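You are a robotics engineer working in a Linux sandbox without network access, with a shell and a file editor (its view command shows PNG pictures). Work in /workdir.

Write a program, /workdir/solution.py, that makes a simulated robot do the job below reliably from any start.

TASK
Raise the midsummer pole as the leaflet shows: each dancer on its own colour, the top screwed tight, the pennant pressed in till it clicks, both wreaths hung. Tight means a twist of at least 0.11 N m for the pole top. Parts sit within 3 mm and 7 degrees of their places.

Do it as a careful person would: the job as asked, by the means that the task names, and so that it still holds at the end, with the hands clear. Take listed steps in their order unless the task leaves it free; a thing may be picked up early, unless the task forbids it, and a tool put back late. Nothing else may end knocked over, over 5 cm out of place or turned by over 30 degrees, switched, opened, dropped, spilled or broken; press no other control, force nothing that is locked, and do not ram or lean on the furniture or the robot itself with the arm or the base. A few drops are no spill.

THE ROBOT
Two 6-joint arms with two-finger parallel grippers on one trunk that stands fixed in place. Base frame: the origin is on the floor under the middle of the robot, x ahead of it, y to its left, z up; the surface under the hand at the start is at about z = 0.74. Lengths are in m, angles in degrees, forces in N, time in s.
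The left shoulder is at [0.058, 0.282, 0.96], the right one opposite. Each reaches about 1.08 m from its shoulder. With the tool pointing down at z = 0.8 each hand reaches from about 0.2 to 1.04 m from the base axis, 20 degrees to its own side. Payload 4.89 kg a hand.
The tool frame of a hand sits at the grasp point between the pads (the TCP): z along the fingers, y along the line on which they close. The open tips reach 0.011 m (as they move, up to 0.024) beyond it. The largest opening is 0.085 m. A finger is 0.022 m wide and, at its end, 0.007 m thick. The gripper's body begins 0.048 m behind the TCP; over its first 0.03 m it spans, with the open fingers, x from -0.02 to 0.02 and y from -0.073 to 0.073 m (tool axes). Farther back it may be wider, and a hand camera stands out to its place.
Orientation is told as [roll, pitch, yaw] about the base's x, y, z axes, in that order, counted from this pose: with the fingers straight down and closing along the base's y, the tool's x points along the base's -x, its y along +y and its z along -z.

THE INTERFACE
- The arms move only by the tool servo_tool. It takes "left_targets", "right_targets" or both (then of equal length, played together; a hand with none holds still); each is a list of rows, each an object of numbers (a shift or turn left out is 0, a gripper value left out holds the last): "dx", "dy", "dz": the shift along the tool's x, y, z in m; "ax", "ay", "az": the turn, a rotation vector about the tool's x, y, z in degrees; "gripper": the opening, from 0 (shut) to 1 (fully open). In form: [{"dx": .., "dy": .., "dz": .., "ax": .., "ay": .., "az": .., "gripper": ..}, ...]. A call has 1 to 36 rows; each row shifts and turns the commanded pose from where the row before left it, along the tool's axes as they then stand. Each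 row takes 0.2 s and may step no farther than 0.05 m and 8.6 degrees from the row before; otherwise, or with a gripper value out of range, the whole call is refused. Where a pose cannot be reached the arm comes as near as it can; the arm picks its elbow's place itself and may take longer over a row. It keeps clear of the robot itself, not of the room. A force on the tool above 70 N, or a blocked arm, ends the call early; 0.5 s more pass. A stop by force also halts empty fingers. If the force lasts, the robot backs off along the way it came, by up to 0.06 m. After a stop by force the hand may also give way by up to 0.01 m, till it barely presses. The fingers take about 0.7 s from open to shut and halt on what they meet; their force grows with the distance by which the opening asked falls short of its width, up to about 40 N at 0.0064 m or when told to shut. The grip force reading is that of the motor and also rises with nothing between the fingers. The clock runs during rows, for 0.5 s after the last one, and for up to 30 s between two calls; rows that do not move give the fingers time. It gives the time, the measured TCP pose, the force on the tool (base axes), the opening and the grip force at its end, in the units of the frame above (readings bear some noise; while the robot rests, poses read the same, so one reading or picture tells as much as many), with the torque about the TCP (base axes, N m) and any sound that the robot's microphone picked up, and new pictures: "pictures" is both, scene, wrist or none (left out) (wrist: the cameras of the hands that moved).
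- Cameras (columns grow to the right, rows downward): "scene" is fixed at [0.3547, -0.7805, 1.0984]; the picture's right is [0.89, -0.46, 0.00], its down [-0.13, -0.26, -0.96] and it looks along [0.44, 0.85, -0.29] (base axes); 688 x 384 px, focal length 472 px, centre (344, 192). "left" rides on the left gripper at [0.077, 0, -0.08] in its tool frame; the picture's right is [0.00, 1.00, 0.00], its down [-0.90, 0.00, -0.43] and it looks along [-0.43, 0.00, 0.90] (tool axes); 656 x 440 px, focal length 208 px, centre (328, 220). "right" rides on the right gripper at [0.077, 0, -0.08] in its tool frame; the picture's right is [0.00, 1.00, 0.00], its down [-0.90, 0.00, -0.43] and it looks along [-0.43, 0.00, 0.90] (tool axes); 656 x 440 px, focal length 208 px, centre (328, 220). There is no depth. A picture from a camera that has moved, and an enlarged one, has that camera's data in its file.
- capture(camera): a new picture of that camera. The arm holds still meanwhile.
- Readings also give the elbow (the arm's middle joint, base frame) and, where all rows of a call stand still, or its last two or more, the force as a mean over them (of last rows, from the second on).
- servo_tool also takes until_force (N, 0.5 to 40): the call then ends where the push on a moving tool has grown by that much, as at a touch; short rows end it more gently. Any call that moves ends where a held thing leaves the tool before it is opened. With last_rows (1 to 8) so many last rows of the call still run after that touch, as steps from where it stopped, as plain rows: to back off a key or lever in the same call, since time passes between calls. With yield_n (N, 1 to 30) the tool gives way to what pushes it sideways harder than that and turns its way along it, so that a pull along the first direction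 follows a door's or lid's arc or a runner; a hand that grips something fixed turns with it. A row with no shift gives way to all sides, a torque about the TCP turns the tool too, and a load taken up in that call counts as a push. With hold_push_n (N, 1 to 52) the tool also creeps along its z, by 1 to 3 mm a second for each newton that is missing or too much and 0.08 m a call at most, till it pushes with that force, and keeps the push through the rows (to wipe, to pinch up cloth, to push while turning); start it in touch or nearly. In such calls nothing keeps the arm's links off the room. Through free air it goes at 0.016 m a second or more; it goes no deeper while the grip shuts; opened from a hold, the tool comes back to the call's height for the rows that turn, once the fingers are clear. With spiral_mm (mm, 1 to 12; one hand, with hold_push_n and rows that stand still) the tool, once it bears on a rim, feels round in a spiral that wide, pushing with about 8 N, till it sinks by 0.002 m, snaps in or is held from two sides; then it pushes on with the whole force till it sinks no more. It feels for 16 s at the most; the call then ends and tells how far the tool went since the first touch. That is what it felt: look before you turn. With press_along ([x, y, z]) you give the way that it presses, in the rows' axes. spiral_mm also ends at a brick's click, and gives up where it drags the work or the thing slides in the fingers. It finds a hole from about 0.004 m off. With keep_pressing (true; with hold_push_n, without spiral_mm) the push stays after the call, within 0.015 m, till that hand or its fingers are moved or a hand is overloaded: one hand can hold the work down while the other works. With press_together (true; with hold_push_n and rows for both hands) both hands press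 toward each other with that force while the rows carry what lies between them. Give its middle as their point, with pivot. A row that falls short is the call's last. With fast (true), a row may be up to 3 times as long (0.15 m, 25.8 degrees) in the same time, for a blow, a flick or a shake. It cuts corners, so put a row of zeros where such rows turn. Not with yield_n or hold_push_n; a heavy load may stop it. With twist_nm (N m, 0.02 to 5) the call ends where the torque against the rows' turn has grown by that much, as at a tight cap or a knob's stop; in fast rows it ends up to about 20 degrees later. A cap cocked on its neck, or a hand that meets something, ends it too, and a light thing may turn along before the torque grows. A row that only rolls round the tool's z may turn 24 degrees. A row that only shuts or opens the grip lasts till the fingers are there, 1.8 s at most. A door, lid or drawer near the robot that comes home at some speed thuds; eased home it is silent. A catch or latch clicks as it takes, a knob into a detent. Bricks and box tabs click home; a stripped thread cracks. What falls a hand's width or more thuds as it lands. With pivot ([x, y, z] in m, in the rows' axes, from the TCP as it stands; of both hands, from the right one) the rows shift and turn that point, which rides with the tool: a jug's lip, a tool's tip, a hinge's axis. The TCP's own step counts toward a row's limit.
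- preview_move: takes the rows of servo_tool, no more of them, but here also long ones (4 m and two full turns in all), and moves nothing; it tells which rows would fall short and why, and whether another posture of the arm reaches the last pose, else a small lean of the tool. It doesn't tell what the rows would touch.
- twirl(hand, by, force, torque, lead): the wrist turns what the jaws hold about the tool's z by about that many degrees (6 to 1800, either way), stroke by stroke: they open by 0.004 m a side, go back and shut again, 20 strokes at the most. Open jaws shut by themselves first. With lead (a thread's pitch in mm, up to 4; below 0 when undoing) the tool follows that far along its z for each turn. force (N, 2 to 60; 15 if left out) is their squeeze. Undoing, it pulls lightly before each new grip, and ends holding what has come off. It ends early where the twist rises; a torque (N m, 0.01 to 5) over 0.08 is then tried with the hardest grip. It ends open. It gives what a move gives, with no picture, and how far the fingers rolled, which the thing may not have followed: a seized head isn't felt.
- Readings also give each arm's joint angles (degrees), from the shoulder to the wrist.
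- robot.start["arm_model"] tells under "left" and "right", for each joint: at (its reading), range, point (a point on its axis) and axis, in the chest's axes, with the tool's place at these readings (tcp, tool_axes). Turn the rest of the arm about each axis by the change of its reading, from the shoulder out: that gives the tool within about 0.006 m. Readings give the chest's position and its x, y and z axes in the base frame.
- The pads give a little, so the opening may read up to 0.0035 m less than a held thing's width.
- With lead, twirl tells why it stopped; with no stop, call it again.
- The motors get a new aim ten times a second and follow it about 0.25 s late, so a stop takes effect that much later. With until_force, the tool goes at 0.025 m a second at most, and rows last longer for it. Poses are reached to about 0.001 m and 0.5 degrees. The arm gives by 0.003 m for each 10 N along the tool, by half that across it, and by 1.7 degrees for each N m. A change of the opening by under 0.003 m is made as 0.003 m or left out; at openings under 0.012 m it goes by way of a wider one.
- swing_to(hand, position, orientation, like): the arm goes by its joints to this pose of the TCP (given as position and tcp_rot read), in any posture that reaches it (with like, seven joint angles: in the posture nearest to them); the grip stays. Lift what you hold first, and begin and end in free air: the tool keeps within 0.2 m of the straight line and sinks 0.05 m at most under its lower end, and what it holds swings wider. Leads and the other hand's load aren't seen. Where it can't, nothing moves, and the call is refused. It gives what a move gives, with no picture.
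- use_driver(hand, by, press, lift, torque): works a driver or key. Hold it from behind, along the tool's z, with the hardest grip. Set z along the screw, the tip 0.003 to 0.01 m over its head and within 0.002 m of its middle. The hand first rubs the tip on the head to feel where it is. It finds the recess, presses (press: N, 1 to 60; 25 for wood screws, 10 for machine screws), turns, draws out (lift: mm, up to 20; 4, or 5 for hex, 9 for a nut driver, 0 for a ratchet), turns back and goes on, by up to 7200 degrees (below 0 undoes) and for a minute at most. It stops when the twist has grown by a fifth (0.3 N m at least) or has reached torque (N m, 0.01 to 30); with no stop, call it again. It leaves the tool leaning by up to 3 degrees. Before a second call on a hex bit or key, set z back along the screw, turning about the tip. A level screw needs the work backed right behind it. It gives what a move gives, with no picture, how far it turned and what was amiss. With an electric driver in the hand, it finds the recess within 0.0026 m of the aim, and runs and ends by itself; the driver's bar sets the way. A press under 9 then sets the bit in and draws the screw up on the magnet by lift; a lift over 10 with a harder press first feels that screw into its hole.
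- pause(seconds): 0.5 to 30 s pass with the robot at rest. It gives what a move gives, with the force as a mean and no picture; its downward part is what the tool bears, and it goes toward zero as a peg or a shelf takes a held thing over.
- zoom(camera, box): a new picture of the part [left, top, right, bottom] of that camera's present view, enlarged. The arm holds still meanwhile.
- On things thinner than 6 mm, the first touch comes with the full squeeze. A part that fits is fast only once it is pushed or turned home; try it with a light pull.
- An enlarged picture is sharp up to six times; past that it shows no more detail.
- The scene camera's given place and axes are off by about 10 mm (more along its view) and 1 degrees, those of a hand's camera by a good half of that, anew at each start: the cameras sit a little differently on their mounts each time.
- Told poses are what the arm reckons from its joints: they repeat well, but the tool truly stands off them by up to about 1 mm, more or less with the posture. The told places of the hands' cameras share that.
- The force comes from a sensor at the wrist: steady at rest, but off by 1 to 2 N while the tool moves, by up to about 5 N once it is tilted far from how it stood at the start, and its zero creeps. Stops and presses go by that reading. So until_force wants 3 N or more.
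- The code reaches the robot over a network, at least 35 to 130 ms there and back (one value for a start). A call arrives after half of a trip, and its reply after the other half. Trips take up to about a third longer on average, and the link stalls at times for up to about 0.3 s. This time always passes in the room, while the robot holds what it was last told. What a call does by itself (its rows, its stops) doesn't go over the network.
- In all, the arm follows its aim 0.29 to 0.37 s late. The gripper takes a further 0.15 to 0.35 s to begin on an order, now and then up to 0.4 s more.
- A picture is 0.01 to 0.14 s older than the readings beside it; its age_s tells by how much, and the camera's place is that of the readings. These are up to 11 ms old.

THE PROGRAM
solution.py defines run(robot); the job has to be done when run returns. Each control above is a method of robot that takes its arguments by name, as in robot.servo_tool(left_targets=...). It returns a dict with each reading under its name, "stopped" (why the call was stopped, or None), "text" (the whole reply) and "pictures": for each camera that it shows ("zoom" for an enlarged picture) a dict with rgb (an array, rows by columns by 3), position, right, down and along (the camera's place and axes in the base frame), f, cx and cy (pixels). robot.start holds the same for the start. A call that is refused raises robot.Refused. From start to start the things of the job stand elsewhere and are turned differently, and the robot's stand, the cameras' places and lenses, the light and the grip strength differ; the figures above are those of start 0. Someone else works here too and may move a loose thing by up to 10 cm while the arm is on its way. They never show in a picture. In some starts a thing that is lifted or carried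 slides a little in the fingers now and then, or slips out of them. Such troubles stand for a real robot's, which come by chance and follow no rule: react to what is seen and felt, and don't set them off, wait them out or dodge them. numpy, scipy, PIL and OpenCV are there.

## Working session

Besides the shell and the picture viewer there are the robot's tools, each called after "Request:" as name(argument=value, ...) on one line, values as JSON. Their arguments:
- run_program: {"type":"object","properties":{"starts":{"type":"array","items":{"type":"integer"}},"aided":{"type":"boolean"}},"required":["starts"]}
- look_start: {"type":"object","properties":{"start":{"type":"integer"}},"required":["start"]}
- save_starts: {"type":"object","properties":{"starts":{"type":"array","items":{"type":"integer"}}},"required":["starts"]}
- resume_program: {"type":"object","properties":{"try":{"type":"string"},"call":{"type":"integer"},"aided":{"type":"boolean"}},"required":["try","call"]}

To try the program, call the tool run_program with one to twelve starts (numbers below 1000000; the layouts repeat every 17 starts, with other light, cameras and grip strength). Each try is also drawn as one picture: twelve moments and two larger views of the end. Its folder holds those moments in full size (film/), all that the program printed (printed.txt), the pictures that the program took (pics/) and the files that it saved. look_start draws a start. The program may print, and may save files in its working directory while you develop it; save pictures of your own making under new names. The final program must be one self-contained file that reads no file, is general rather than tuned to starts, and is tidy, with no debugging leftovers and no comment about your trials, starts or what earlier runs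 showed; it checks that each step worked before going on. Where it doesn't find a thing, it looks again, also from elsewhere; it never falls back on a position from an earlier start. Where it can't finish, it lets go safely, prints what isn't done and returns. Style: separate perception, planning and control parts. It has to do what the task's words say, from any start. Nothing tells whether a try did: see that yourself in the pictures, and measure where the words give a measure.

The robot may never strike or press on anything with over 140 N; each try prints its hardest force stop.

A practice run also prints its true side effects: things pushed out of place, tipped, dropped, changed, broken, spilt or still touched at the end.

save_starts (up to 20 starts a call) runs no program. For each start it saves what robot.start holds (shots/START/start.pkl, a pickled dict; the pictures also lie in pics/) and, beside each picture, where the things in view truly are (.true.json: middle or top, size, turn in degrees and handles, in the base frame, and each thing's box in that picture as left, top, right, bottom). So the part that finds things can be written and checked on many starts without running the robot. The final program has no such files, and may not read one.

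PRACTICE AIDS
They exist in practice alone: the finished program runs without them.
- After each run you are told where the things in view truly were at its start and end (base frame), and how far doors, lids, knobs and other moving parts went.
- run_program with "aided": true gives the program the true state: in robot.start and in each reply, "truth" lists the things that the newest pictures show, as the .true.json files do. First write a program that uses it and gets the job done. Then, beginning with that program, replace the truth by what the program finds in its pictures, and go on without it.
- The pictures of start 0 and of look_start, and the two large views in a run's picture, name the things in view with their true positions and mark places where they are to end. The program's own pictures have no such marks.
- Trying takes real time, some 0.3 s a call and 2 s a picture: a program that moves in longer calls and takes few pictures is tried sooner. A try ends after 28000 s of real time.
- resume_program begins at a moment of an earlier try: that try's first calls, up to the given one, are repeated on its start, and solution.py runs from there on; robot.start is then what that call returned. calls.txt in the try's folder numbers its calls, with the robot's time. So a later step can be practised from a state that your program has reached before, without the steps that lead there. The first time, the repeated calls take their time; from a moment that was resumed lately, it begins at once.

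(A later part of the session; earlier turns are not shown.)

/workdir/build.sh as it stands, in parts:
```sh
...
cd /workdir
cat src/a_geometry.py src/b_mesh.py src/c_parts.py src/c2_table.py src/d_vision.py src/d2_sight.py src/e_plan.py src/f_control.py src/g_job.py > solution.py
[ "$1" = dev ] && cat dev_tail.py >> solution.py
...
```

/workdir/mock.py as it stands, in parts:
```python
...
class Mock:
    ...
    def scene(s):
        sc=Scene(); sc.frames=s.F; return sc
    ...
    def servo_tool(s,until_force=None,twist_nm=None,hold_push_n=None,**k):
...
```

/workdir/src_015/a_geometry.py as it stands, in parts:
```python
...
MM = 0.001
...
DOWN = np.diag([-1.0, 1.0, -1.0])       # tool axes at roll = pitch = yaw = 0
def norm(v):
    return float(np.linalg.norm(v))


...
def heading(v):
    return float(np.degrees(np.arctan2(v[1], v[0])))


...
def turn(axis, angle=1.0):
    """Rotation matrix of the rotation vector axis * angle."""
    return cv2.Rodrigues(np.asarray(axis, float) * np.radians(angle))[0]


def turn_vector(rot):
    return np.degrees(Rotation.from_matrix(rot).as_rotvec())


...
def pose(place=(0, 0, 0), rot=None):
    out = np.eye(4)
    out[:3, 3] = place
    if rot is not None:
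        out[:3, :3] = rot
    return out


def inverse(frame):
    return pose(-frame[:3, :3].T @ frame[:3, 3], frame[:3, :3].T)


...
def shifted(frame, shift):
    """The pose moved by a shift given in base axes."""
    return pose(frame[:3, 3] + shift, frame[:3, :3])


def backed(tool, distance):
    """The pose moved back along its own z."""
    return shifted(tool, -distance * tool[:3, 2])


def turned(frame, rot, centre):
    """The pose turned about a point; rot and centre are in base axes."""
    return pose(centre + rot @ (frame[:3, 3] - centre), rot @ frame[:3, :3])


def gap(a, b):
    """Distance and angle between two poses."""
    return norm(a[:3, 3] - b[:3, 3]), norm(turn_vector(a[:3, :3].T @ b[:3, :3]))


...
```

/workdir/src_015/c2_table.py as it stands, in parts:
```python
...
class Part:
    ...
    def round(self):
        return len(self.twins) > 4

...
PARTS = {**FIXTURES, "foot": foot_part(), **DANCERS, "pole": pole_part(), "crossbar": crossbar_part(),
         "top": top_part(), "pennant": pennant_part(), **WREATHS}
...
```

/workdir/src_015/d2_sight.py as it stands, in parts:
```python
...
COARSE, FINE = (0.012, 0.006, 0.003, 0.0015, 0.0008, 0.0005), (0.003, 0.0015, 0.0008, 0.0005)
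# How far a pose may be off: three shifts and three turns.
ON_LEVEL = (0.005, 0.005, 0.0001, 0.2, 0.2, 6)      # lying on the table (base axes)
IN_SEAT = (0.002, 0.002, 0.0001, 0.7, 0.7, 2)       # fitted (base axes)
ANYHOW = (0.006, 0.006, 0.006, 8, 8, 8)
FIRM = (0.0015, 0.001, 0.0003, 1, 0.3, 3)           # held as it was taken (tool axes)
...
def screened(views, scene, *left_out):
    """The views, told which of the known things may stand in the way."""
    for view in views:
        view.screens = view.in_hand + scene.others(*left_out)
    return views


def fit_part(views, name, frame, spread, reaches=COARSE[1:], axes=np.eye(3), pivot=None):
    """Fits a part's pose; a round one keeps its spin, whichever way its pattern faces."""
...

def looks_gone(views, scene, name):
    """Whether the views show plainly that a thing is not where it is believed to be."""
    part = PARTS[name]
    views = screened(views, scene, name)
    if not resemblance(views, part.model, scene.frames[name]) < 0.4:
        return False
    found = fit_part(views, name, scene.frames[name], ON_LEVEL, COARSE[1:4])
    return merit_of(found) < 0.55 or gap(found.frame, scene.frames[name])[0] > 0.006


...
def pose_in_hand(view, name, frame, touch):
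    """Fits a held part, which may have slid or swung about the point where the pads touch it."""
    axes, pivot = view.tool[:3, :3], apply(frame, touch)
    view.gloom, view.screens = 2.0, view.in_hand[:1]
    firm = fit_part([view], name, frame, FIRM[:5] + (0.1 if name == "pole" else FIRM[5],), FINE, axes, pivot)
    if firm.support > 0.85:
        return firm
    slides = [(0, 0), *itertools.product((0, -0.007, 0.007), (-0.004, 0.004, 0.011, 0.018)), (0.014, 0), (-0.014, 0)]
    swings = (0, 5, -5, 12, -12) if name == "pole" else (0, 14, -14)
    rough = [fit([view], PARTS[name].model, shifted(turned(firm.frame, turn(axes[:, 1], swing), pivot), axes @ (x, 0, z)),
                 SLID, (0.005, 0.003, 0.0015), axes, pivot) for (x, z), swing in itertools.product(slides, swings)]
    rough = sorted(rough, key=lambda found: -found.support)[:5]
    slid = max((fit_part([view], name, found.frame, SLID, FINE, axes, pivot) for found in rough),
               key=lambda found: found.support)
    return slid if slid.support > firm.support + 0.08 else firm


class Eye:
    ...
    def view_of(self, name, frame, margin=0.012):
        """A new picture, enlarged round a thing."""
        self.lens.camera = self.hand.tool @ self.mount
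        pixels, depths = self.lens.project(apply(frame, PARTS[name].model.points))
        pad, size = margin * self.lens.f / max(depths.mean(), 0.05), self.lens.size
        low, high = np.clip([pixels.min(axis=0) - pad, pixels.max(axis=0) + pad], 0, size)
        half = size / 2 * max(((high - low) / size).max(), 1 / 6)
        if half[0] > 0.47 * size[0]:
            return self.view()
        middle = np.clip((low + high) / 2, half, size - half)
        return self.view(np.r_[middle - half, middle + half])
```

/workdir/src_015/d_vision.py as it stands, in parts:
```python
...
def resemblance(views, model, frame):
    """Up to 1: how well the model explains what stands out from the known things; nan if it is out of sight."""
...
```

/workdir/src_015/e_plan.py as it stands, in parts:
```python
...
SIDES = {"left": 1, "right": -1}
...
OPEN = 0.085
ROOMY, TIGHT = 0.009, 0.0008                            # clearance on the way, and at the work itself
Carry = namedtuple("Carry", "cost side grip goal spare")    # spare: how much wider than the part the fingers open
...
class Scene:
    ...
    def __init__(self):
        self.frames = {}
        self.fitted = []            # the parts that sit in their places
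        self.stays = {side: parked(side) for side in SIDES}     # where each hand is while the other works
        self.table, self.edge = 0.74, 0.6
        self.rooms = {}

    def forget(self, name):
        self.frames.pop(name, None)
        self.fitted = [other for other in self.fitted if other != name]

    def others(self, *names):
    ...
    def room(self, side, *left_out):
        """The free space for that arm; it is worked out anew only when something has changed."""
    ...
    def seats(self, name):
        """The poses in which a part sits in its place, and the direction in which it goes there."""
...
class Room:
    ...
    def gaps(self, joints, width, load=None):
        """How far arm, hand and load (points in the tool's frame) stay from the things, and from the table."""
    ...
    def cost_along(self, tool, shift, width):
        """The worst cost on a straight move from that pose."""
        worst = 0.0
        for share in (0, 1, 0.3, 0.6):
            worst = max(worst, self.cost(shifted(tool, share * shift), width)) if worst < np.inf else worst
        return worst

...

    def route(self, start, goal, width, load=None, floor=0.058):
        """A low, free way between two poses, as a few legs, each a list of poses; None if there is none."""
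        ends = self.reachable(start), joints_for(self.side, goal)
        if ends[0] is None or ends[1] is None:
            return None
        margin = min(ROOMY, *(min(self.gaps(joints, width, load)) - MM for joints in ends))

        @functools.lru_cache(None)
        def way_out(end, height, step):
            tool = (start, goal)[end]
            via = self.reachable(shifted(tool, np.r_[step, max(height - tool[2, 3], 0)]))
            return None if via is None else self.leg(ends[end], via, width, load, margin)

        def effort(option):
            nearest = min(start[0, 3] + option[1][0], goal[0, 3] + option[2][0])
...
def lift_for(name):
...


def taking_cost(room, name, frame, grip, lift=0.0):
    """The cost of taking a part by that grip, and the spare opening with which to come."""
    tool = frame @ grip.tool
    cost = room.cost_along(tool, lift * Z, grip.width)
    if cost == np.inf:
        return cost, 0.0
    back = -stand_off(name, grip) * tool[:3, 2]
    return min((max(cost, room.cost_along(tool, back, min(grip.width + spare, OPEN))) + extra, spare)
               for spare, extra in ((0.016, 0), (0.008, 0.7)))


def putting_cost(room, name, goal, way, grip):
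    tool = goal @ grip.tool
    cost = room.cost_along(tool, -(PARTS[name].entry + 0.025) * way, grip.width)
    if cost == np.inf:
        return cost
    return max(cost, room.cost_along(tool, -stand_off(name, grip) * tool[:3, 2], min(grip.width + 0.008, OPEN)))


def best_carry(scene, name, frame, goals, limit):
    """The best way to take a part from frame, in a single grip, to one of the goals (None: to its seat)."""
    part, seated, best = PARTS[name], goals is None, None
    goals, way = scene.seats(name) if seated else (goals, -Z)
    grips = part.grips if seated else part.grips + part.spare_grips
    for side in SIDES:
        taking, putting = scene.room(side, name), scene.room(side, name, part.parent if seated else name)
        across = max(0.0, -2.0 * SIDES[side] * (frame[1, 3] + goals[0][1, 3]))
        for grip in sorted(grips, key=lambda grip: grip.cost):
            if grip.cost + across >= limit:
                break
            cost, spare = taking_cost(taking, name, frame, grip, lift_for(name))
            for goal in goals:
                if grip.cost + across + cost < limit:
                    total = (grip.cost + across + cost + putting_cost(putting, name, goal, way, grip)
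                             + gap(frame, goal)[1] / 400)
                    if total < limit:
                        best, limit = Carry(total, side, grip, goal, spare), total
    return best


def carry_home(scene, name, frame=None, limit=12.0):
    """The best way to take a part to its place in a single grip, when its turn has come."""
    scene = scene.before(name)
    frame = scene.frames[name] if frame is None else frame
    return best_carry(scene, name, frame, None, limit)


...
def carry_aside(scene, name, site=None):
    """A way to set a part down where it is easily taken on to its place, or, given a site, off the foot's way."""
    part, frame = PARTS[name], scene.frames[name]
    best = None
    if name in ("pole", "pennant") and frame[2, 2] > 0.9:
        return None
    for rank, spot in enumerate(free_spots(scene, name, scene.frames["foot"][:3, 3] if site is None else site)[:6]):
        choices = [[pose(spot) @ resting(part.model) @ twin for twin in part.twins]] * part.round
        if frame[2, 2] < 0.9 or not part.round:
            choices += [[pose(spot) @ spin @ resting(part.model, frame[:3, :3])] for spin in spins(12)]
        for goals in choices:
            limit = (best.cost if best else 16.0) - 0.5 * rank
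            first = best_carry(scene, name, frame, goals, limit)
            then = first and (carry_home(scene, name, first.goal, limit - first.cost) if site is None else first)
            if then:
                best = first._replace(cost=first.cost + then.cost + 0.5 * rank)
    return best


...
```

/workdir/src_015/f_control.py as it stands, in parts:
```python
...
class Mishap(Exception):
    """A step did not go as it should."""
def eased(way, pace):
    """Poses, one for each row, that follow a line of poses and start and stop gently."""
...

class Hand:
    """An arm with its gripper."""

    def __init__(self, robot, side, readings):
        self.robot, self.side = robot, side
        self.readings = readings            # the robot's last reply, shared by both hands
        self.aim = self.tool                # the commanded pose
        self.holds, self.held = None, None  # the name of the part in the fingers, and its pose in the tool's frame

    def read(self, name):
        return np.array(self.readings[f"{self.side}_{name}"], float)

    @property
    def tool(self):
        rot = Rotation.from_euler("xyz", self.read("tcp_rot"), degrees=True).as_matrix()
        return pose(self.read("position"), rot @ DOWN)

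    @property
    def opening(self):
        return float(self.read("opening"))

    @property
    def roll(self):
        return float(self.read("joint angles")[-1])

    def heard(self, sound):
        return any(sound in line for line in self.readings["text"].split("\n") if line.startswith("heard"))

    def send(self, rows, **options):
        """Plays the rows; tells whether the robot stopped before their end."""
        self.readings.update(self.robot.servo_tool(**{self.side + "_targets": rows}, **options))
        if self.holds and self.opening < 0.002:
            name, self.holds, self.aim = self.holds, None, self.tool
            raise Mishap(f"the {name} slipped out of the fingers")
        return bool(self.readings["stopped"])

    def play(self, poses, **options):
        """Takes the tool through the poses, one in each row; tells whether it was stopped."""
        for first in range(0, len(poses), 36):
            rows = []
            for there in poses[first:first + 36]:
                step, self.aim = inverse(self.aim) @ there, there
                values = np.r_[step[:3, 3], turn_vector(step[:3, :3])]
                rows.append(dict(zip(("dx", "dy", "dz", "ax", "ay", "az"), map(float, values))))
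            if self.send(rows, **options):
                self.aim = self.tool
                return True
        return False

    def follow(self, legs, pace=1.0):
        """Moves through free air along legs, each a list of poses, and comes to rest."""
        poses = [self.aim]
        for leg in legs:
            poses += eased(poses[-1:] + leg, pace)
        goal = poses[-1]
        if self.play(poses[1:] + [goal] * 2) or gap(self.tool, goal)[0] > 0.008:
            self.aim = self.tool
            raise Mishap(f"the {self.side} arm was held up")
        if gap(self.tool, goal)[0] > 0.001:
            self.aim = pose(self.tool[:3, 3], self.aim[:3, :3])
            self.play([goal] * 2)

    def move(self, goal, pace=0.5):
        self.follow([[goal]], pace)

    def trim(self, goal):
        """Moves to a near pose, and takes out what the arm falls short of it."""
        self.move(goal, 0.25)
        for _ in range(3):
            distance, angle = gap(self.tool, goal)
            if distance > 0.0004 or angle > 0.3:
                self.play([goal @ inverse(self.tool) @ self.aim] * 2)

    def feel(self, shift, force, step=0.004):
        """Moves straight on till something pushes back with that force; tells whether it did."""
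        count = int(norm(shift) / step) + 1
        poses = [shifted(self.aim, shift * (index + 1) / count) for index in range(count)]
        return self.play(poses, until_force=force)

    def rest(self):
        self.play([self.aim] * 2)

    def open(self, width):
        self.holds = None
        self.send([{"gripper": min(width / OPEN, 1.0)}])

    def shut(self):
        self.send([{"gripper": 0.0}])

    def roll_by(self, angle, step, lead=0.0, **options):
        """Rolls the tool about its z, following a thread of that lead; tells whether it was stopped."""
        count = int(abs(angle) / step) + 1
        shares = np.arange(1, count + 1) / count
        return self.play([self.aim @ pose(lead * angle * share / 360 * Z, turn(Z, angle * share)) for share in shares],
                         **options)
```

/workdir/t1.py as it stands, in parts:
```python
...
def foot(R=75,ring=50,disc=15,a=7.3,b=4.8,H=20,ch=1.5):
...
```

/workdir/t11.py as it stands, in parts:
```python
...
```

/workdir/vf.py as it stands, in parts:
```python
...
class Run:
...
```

View /workdir/tmp/m.png

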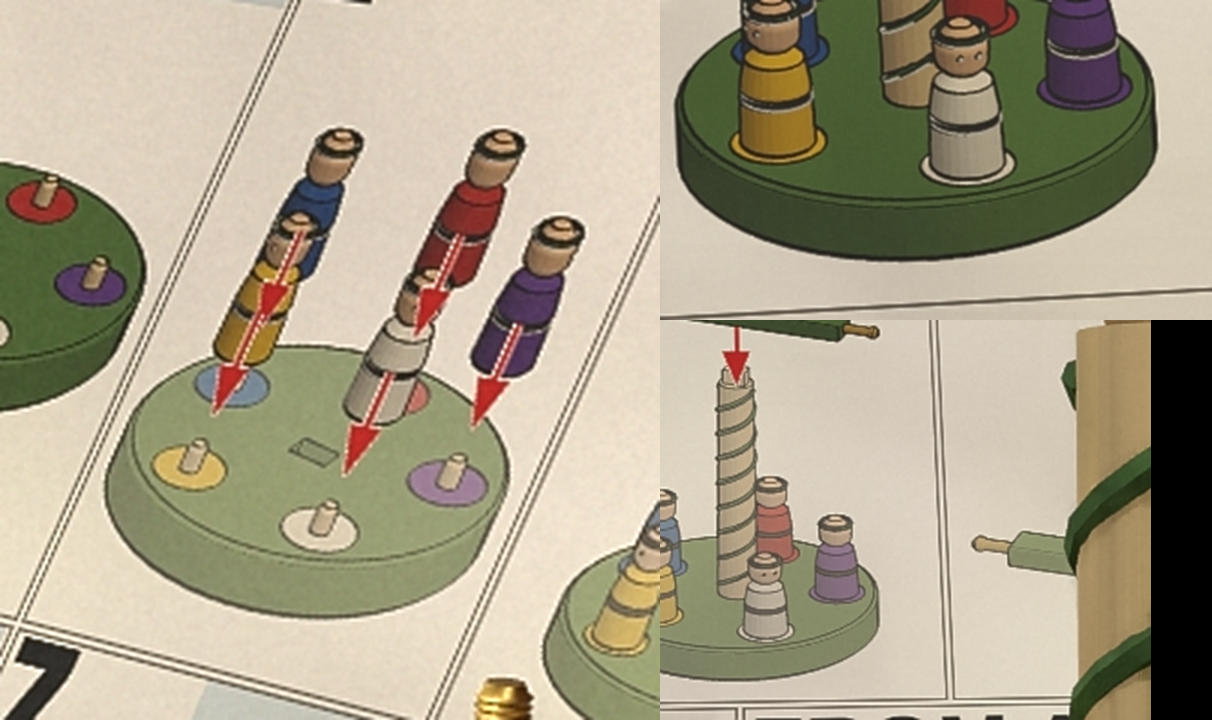

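View /workdir/runs/015_start1/film.png

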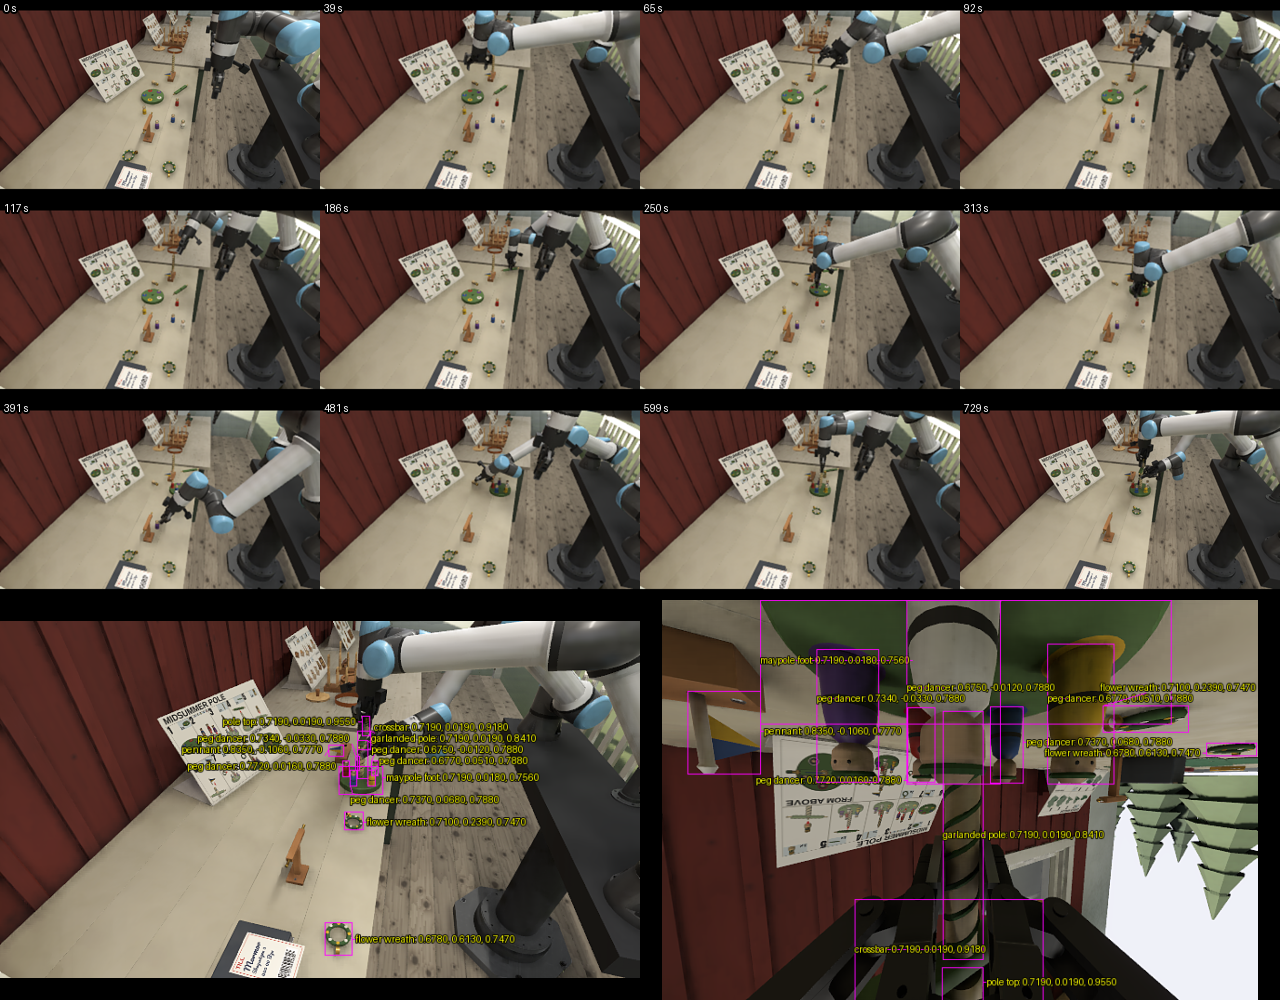

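```bash
cd /workdir
python - <<'E'
p='src/f_control.py'; s=open(p).read()
a=s.index('class Hand:')
s=s[:a]+'''class Hand:
    """An arm with its gripper."""

    def __init__(self, robot, side, readings):
        self.robot, self.side = robot, side
        self.readings = readings            # the robot's last reply, shared by both hands
        self.aim = self.tool                # the commanded pose
        self.holds, self.held = None, None  # the name of the lifted part, and its pose in the tool's frame
        self.way_out = None                 # while the fingers are round a thing: how wide to open, how far to back

    def read(self, name):
        return np.array(self.readings[f"{self.side}_{name}"], float)

    @property
    def tool(self):
        rot = Rotation.from_euler("xyz", self.read("tcp_rot"), degrees=True).as_matrix()
        return pose(self.read("position"), rot @ DOWN)

    @property
    def opening(self):
        return float(self.read("opening"))

    @property
    def roll(self):
        """The last joint's angle, counted about the tool's z."""
        return -SIDES[self.side] * float(self.read("joint angles")[-1])

    def heard(self, *sounds):
        lines = [line for line in self.readings["text"].split("\\n") if line.startswith("heard")]
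        return any(sound in line for sound in sounds for line in lines)

    def send(self, rows, **options):
        """Plays the rows; tells whether the robot stopped before their end."""
        self.readings.update(self.robot.servo_tool(**{self.side + "_targets": rows}, **options))
        stopped = bool(self.readings["stopped"])
        if stopped and self.holds and not options:
            self.readings.update(self.robot.pause(seconds=1.5))
        if stopped or "hold_push_n" in options:
            self.aim = self.tool
        if self.holds and self.opening < 0.002:
            name, self.holds, self.way_out = self.holds, None, None
            raise Mishap(f"the {name} slipped out of the fingers")
        return stopped

    def play(self, poses, **options):
        """Takes the tool through the poses, one in each row; tells whether it was stopped."""
        for first in range(0, len(poses), 36):
            rows = []
            for there in poses[first:first + 36]:
                step, self.aim = inverse(self.aim) @ there, there
                values = np.r_[step[:3, 3], turn_vector(step[:3, :3])]
                rows.append(dict(zip(("dx", "dy", "dz", "ax", "ay", "az"), map(float, values))))
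            if self.send(rows, **options):
                return True
        return False

    def follow(self, legs, pace=1.0):
        """Moves through free air along legs, each a list of poses, and comes to rest."""
        poses = [self.aim]
        for leg in legs:
            poses += eased(poses[-1:] + leg, pace)
        goal = poses[-1]
        stopped = self.play(poses[1:] + [goal] * 2)
        distance, angle = gap(self.tool, goal)
        if stopped or distance > 0.008 or angle > 5:
            self.aim = self.tool
            raise Mishap(f"the {self.side} arm was held up")
        if distance > 0.001 or angle > 0.8:
            self.aim = self.tool
            self.play([goal] * 2)

    def move(self, goal, pace=0.5):
        self.follow([[goal]], pace)

    def trim(self, goal):
        """Moves to a near pose, and takes out what the arm falls short of it."""
        self.move(goal, 0.25)
        for _ in range(3):
            distance, angle = gap(self.tool, goal)
            if 0.0004 < distance < 0.008 or 0.3 < angle < 5:
                self.play([goal @ inverse(self.tool) @ self.aim] * 2)

    def feel(self, shift, force, step=0.004):
        """Moves straight on till something pushes back with that force; tells whether it did."""
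        count = int(norm(shift) / step) + 1
        poses = [shifted(self.aim, shift * (index + 1) / count) for index in range(count)]
        return self.play(poses, until_force=force)

    def rest(self):
        self.play([self.aim] * 2)

    def pressing(self, way, force):
        return dict(hold_push_n=force, press_along=[float(value) for value in way @ self.aim[:3, :3]])

    def spiral(self, way):
        """Feels round for the hole on whose rim the held part bears."""
        self.play([self.aim] * 2, spiral_mm=3.5, **self.pressing(way, 8))

    def waggle(self, way, centre, angle):
        """Turns the held part about its way in, pressing lightly, so that a square tenon may find its hole."""
        self.play([turned(self.aim, turn(way, angle * share), centre) for share in (0, 0, 1 / 3, 2 / 3, 1, 1, 1)],
                  **self.pressing(way, 5))

    def open(self, width):
        self.holds = None
        self.send([{"gripper": min(width / OPEN, 1.0)}])

    def shut(self):
        self.send([{"gripper": 0.0}])

    def let_go(self):
        """Opens the fingers, and draws them back from what they are round."""
        (width, back), self.way_out = self.way_out, None
        self.open(width)
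        self.move(backed(self.aim, back), 0.3)

    def roll_by(self, angle, step, **options):
        """Rolls the tool about its z; tells whether it was stopped."""
        count = int(abs(angle) / step) + 1
        return self.play([self.aim @ pose(rot=turn(Z, angle * (index + 1) / count)) for index in range(count)], **options)
'''
open(p,'w').write(s)

p='src/e_plan.py'; s=open(p).read()
s=s.replace('''        self.fitted = []            # the parts that sit in their places
''','''        self.fitted = []            # the parts that sit in their places
        self.finished = set()       # those of them that have had their last touch: turned, tightened or pressed
        self.failures = []          # the grips that have been tried in vain
''')
s=s.replace('''        self.frames.pop(name, None)
        self.fitted = [other for other in self.fitted if other != name]
''','''        """Gives up the place of a thing, and of all that sits on it."""
        self.frames.pop(name, None)
        self.fitted, self.finished = [other for other in self.fitted if other != name], self.finished - {name}
        for other in self.fitted:
            if PARTS[other].parent == name:
                self.forget(other)

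    def in_rack(self, name):
        return name in ("pole", "pennant") and self.frames[name][2, 2] > 0.9 and not self.near_seat(name)

    def near_seat(self, name):
        placed_parent = PARTS[name].parent in ["foot"] + self.fitted
        return placed_parent and gap(self.frames[name], self.seats(name)[0][0])[0] < 0.025
''')
s=s.replace('''    def route(self, start, goal, width, load=None, floor=0.058):''','''    def route(self, start, goal, width, load=None, floor=0.08):''')
s=s.replace('''        margin = min(ROOMY, *(min(self.gaps(joints, width, load)) - MM for joints in ends))
''','''        margins = [min(ROOMY, min(self.gaps(joints, width, load)) - MM) for joints in ends]
        margin = max(min(margins), 0.004)
''').replace("self.leg(ends[end], via, width, load, margin)","self.leg(ends[end], via, width, load, margins[end])")
s=s.replace("room.cost_along(tool, -(PARTS[name].entry + 0.025) * way, grip.width)","room.cost_along(tool, -hover * way, grip.width)").replace("def putting_cost(room, name, goal, way, grip):","def putting_cost(room, name, goal, way, grip, hover):")
s=s.replace('''def taking_cost(''','''def hover_for(name):
    """How far before its seat a part first halts: over the heads of the dancers, if it goes on the foot."""
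    part = PARTS[name]
    return 0.086 - part.seat[2, 3] if part.parent == "foot" else part.entry + 0.025


def attempt_of(name, side, grip):
    return name, side, grip.tool.tobytes()


def taking_cost(''')
a=s.index('def best_carry'); b=s.index('def carry_home')
s=s[:a]+'''def best_carry(scene, name, frame, goals, limit):
    """The best way to take a part from frame, in a single grip, to one of the goals (None: to its seat)."""
    part, seated, best = PARTS[name], goals is None, None
    goals, way = scene.seats(name) if seated else (goals, -Z)
    grips, hover = (part.grips, hover_for(name)) if seated else (part.grips + part.spare_grips, 0.025)
    for side in SIDES:
        taking = scene.room(side, name, part.parent if scene.near_seat(name) else name)
        putting = scene.room(side, name, part.parent if seated else name)
        across = max(0.0, -2.0 * SIDES[side] * (frame[1, 3] + goals[0][1, 3]))
        for grip in sorted(grips, key=lambda grip: grip.cost):
            if grip.cost + across >= limit:
                break
            cost, spare = taking_cost(taking, name, frame, grip, lift_for(name))
            cost += grip.cost + across + 1.5 * scene.failures.count(attempt_of(name, side, grip))
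            for goal in goals:
                if cost < limit:
                    total = cost + putting_cost(putting, name, goal, way, grip, hover) + gap(frame, goal)[1] / 400
                    if total < limit:
                        best, limit = Carry(total, side, grip, goal, spare), total
    return best


'''+s[b:]
s=s.replace('''    if name in ("pole", "pennant") and frame[2, 2] > 0.9:
        return None''','''    if scene.in_rack(name):
        return None''')
open(p,'w').write(s)

p='src/d2_sight.py'; s=open(p).read()
s=s.replace('if firm.support > 0.85:','if firm.support > 0.8:')
s=s.replace('''ON_LEVEL = (0.005, 0.005, 0.0001, 0.2, 0.2, 6)      # lying on the table (base axes)
''','''ON_LEVEL = (0.005, 0.005, 0.0001, 0.2, 0.2, 6)      # lying on the table (base axes)
KEYED = (0.002, 0.002, 0.0001, 0.7, 0.7, 0.02)      # standing in a square hole (base axes)
''')
s=s.replace('''def looks_gone(''','''def find_seated(views, scene, name):
    """The part's Fit if the views show it in its place, else None."""
    seat = scene.seats(name)[0][0]
    if not resemblance(screened(views, scene, name), PARTS[name].model, seat) > 0.25:
        return None
    found = fit_part(views, name, seat, KEYED if name == "pole" else IN_SEAT)
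    return found if found.score > 0.6 and found.support > 0.4 and gap(found.frame, seat)[0] < 0.005 else None


def looks_gone(''')
s=s.replace('''        if half[0] > 0.47 * size[0]:
            return self.view()
        middle = np.clip((low + high) / 2, half, size - half)
        return self.view(np.r_[middle - half, middle + half])''','''        middle = np.clip((low + high) / 2, half, size - half)
        view = self.view(None if half[0] > 0.47 * size[0] else np.r_[middle - half, middle + half])
        view.gloom = 0.0 if name == "foot" else 0.6
        return view''')
open(p,'w').write(s)
E
cat > t12.py <<'E'
from vf import *
for s in (0,1,3,5):
    R=Run(f'015_start{s}'); vs=[R.view(c) for c in sorted(R.files)[:8:2]]
    T=R.frames['rack']
    for v in vs: v.screens=v.in_hand+[(PARTS[n].model,pose((.81,T[1,3]+d,.7465),turn(Z,a))) for n,d,a in(('pole',-.042,90),('pennant',.042,0))]
    f=fit_part(vs,'rack',T,ON_LEVEL,COARSE[1:])
    print(s,heading(T[:3,0]),T[:3,3]*1e3,'->',heading(f.frame[:3,0]),f.frame[:3,3]*1e3,f.support,f.score)
E
OMP_NUM_THREADS=1 python t12.py
```

```text
0 -90.00000000000001 [ 810.18 -252.    740.  ] -> -89.99940271367106 [ 809.84 -250.82  740.  ] 0.935251798561151 0.9679288975075564
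1 -90.00000000000001 [ 811.05 -147.33  740.69] -> -89.91026208920172 [ 810.01 -149.57  740.66] 0.8620689655172413 0.9731979003073894
3 90.0 [ 808.01 -251.11  739.76] -> 89.72344688371554 [ 809.45 -250.29  739.74] 0.9295774647887324 0.9631264245884456
5 -90.00000000000001 [ 810.56 -251.73  740.11] -> -89.88631949254463 [ 810.18 -250.19  740.09] 0.9690721649484536 0.9616233744690185
```

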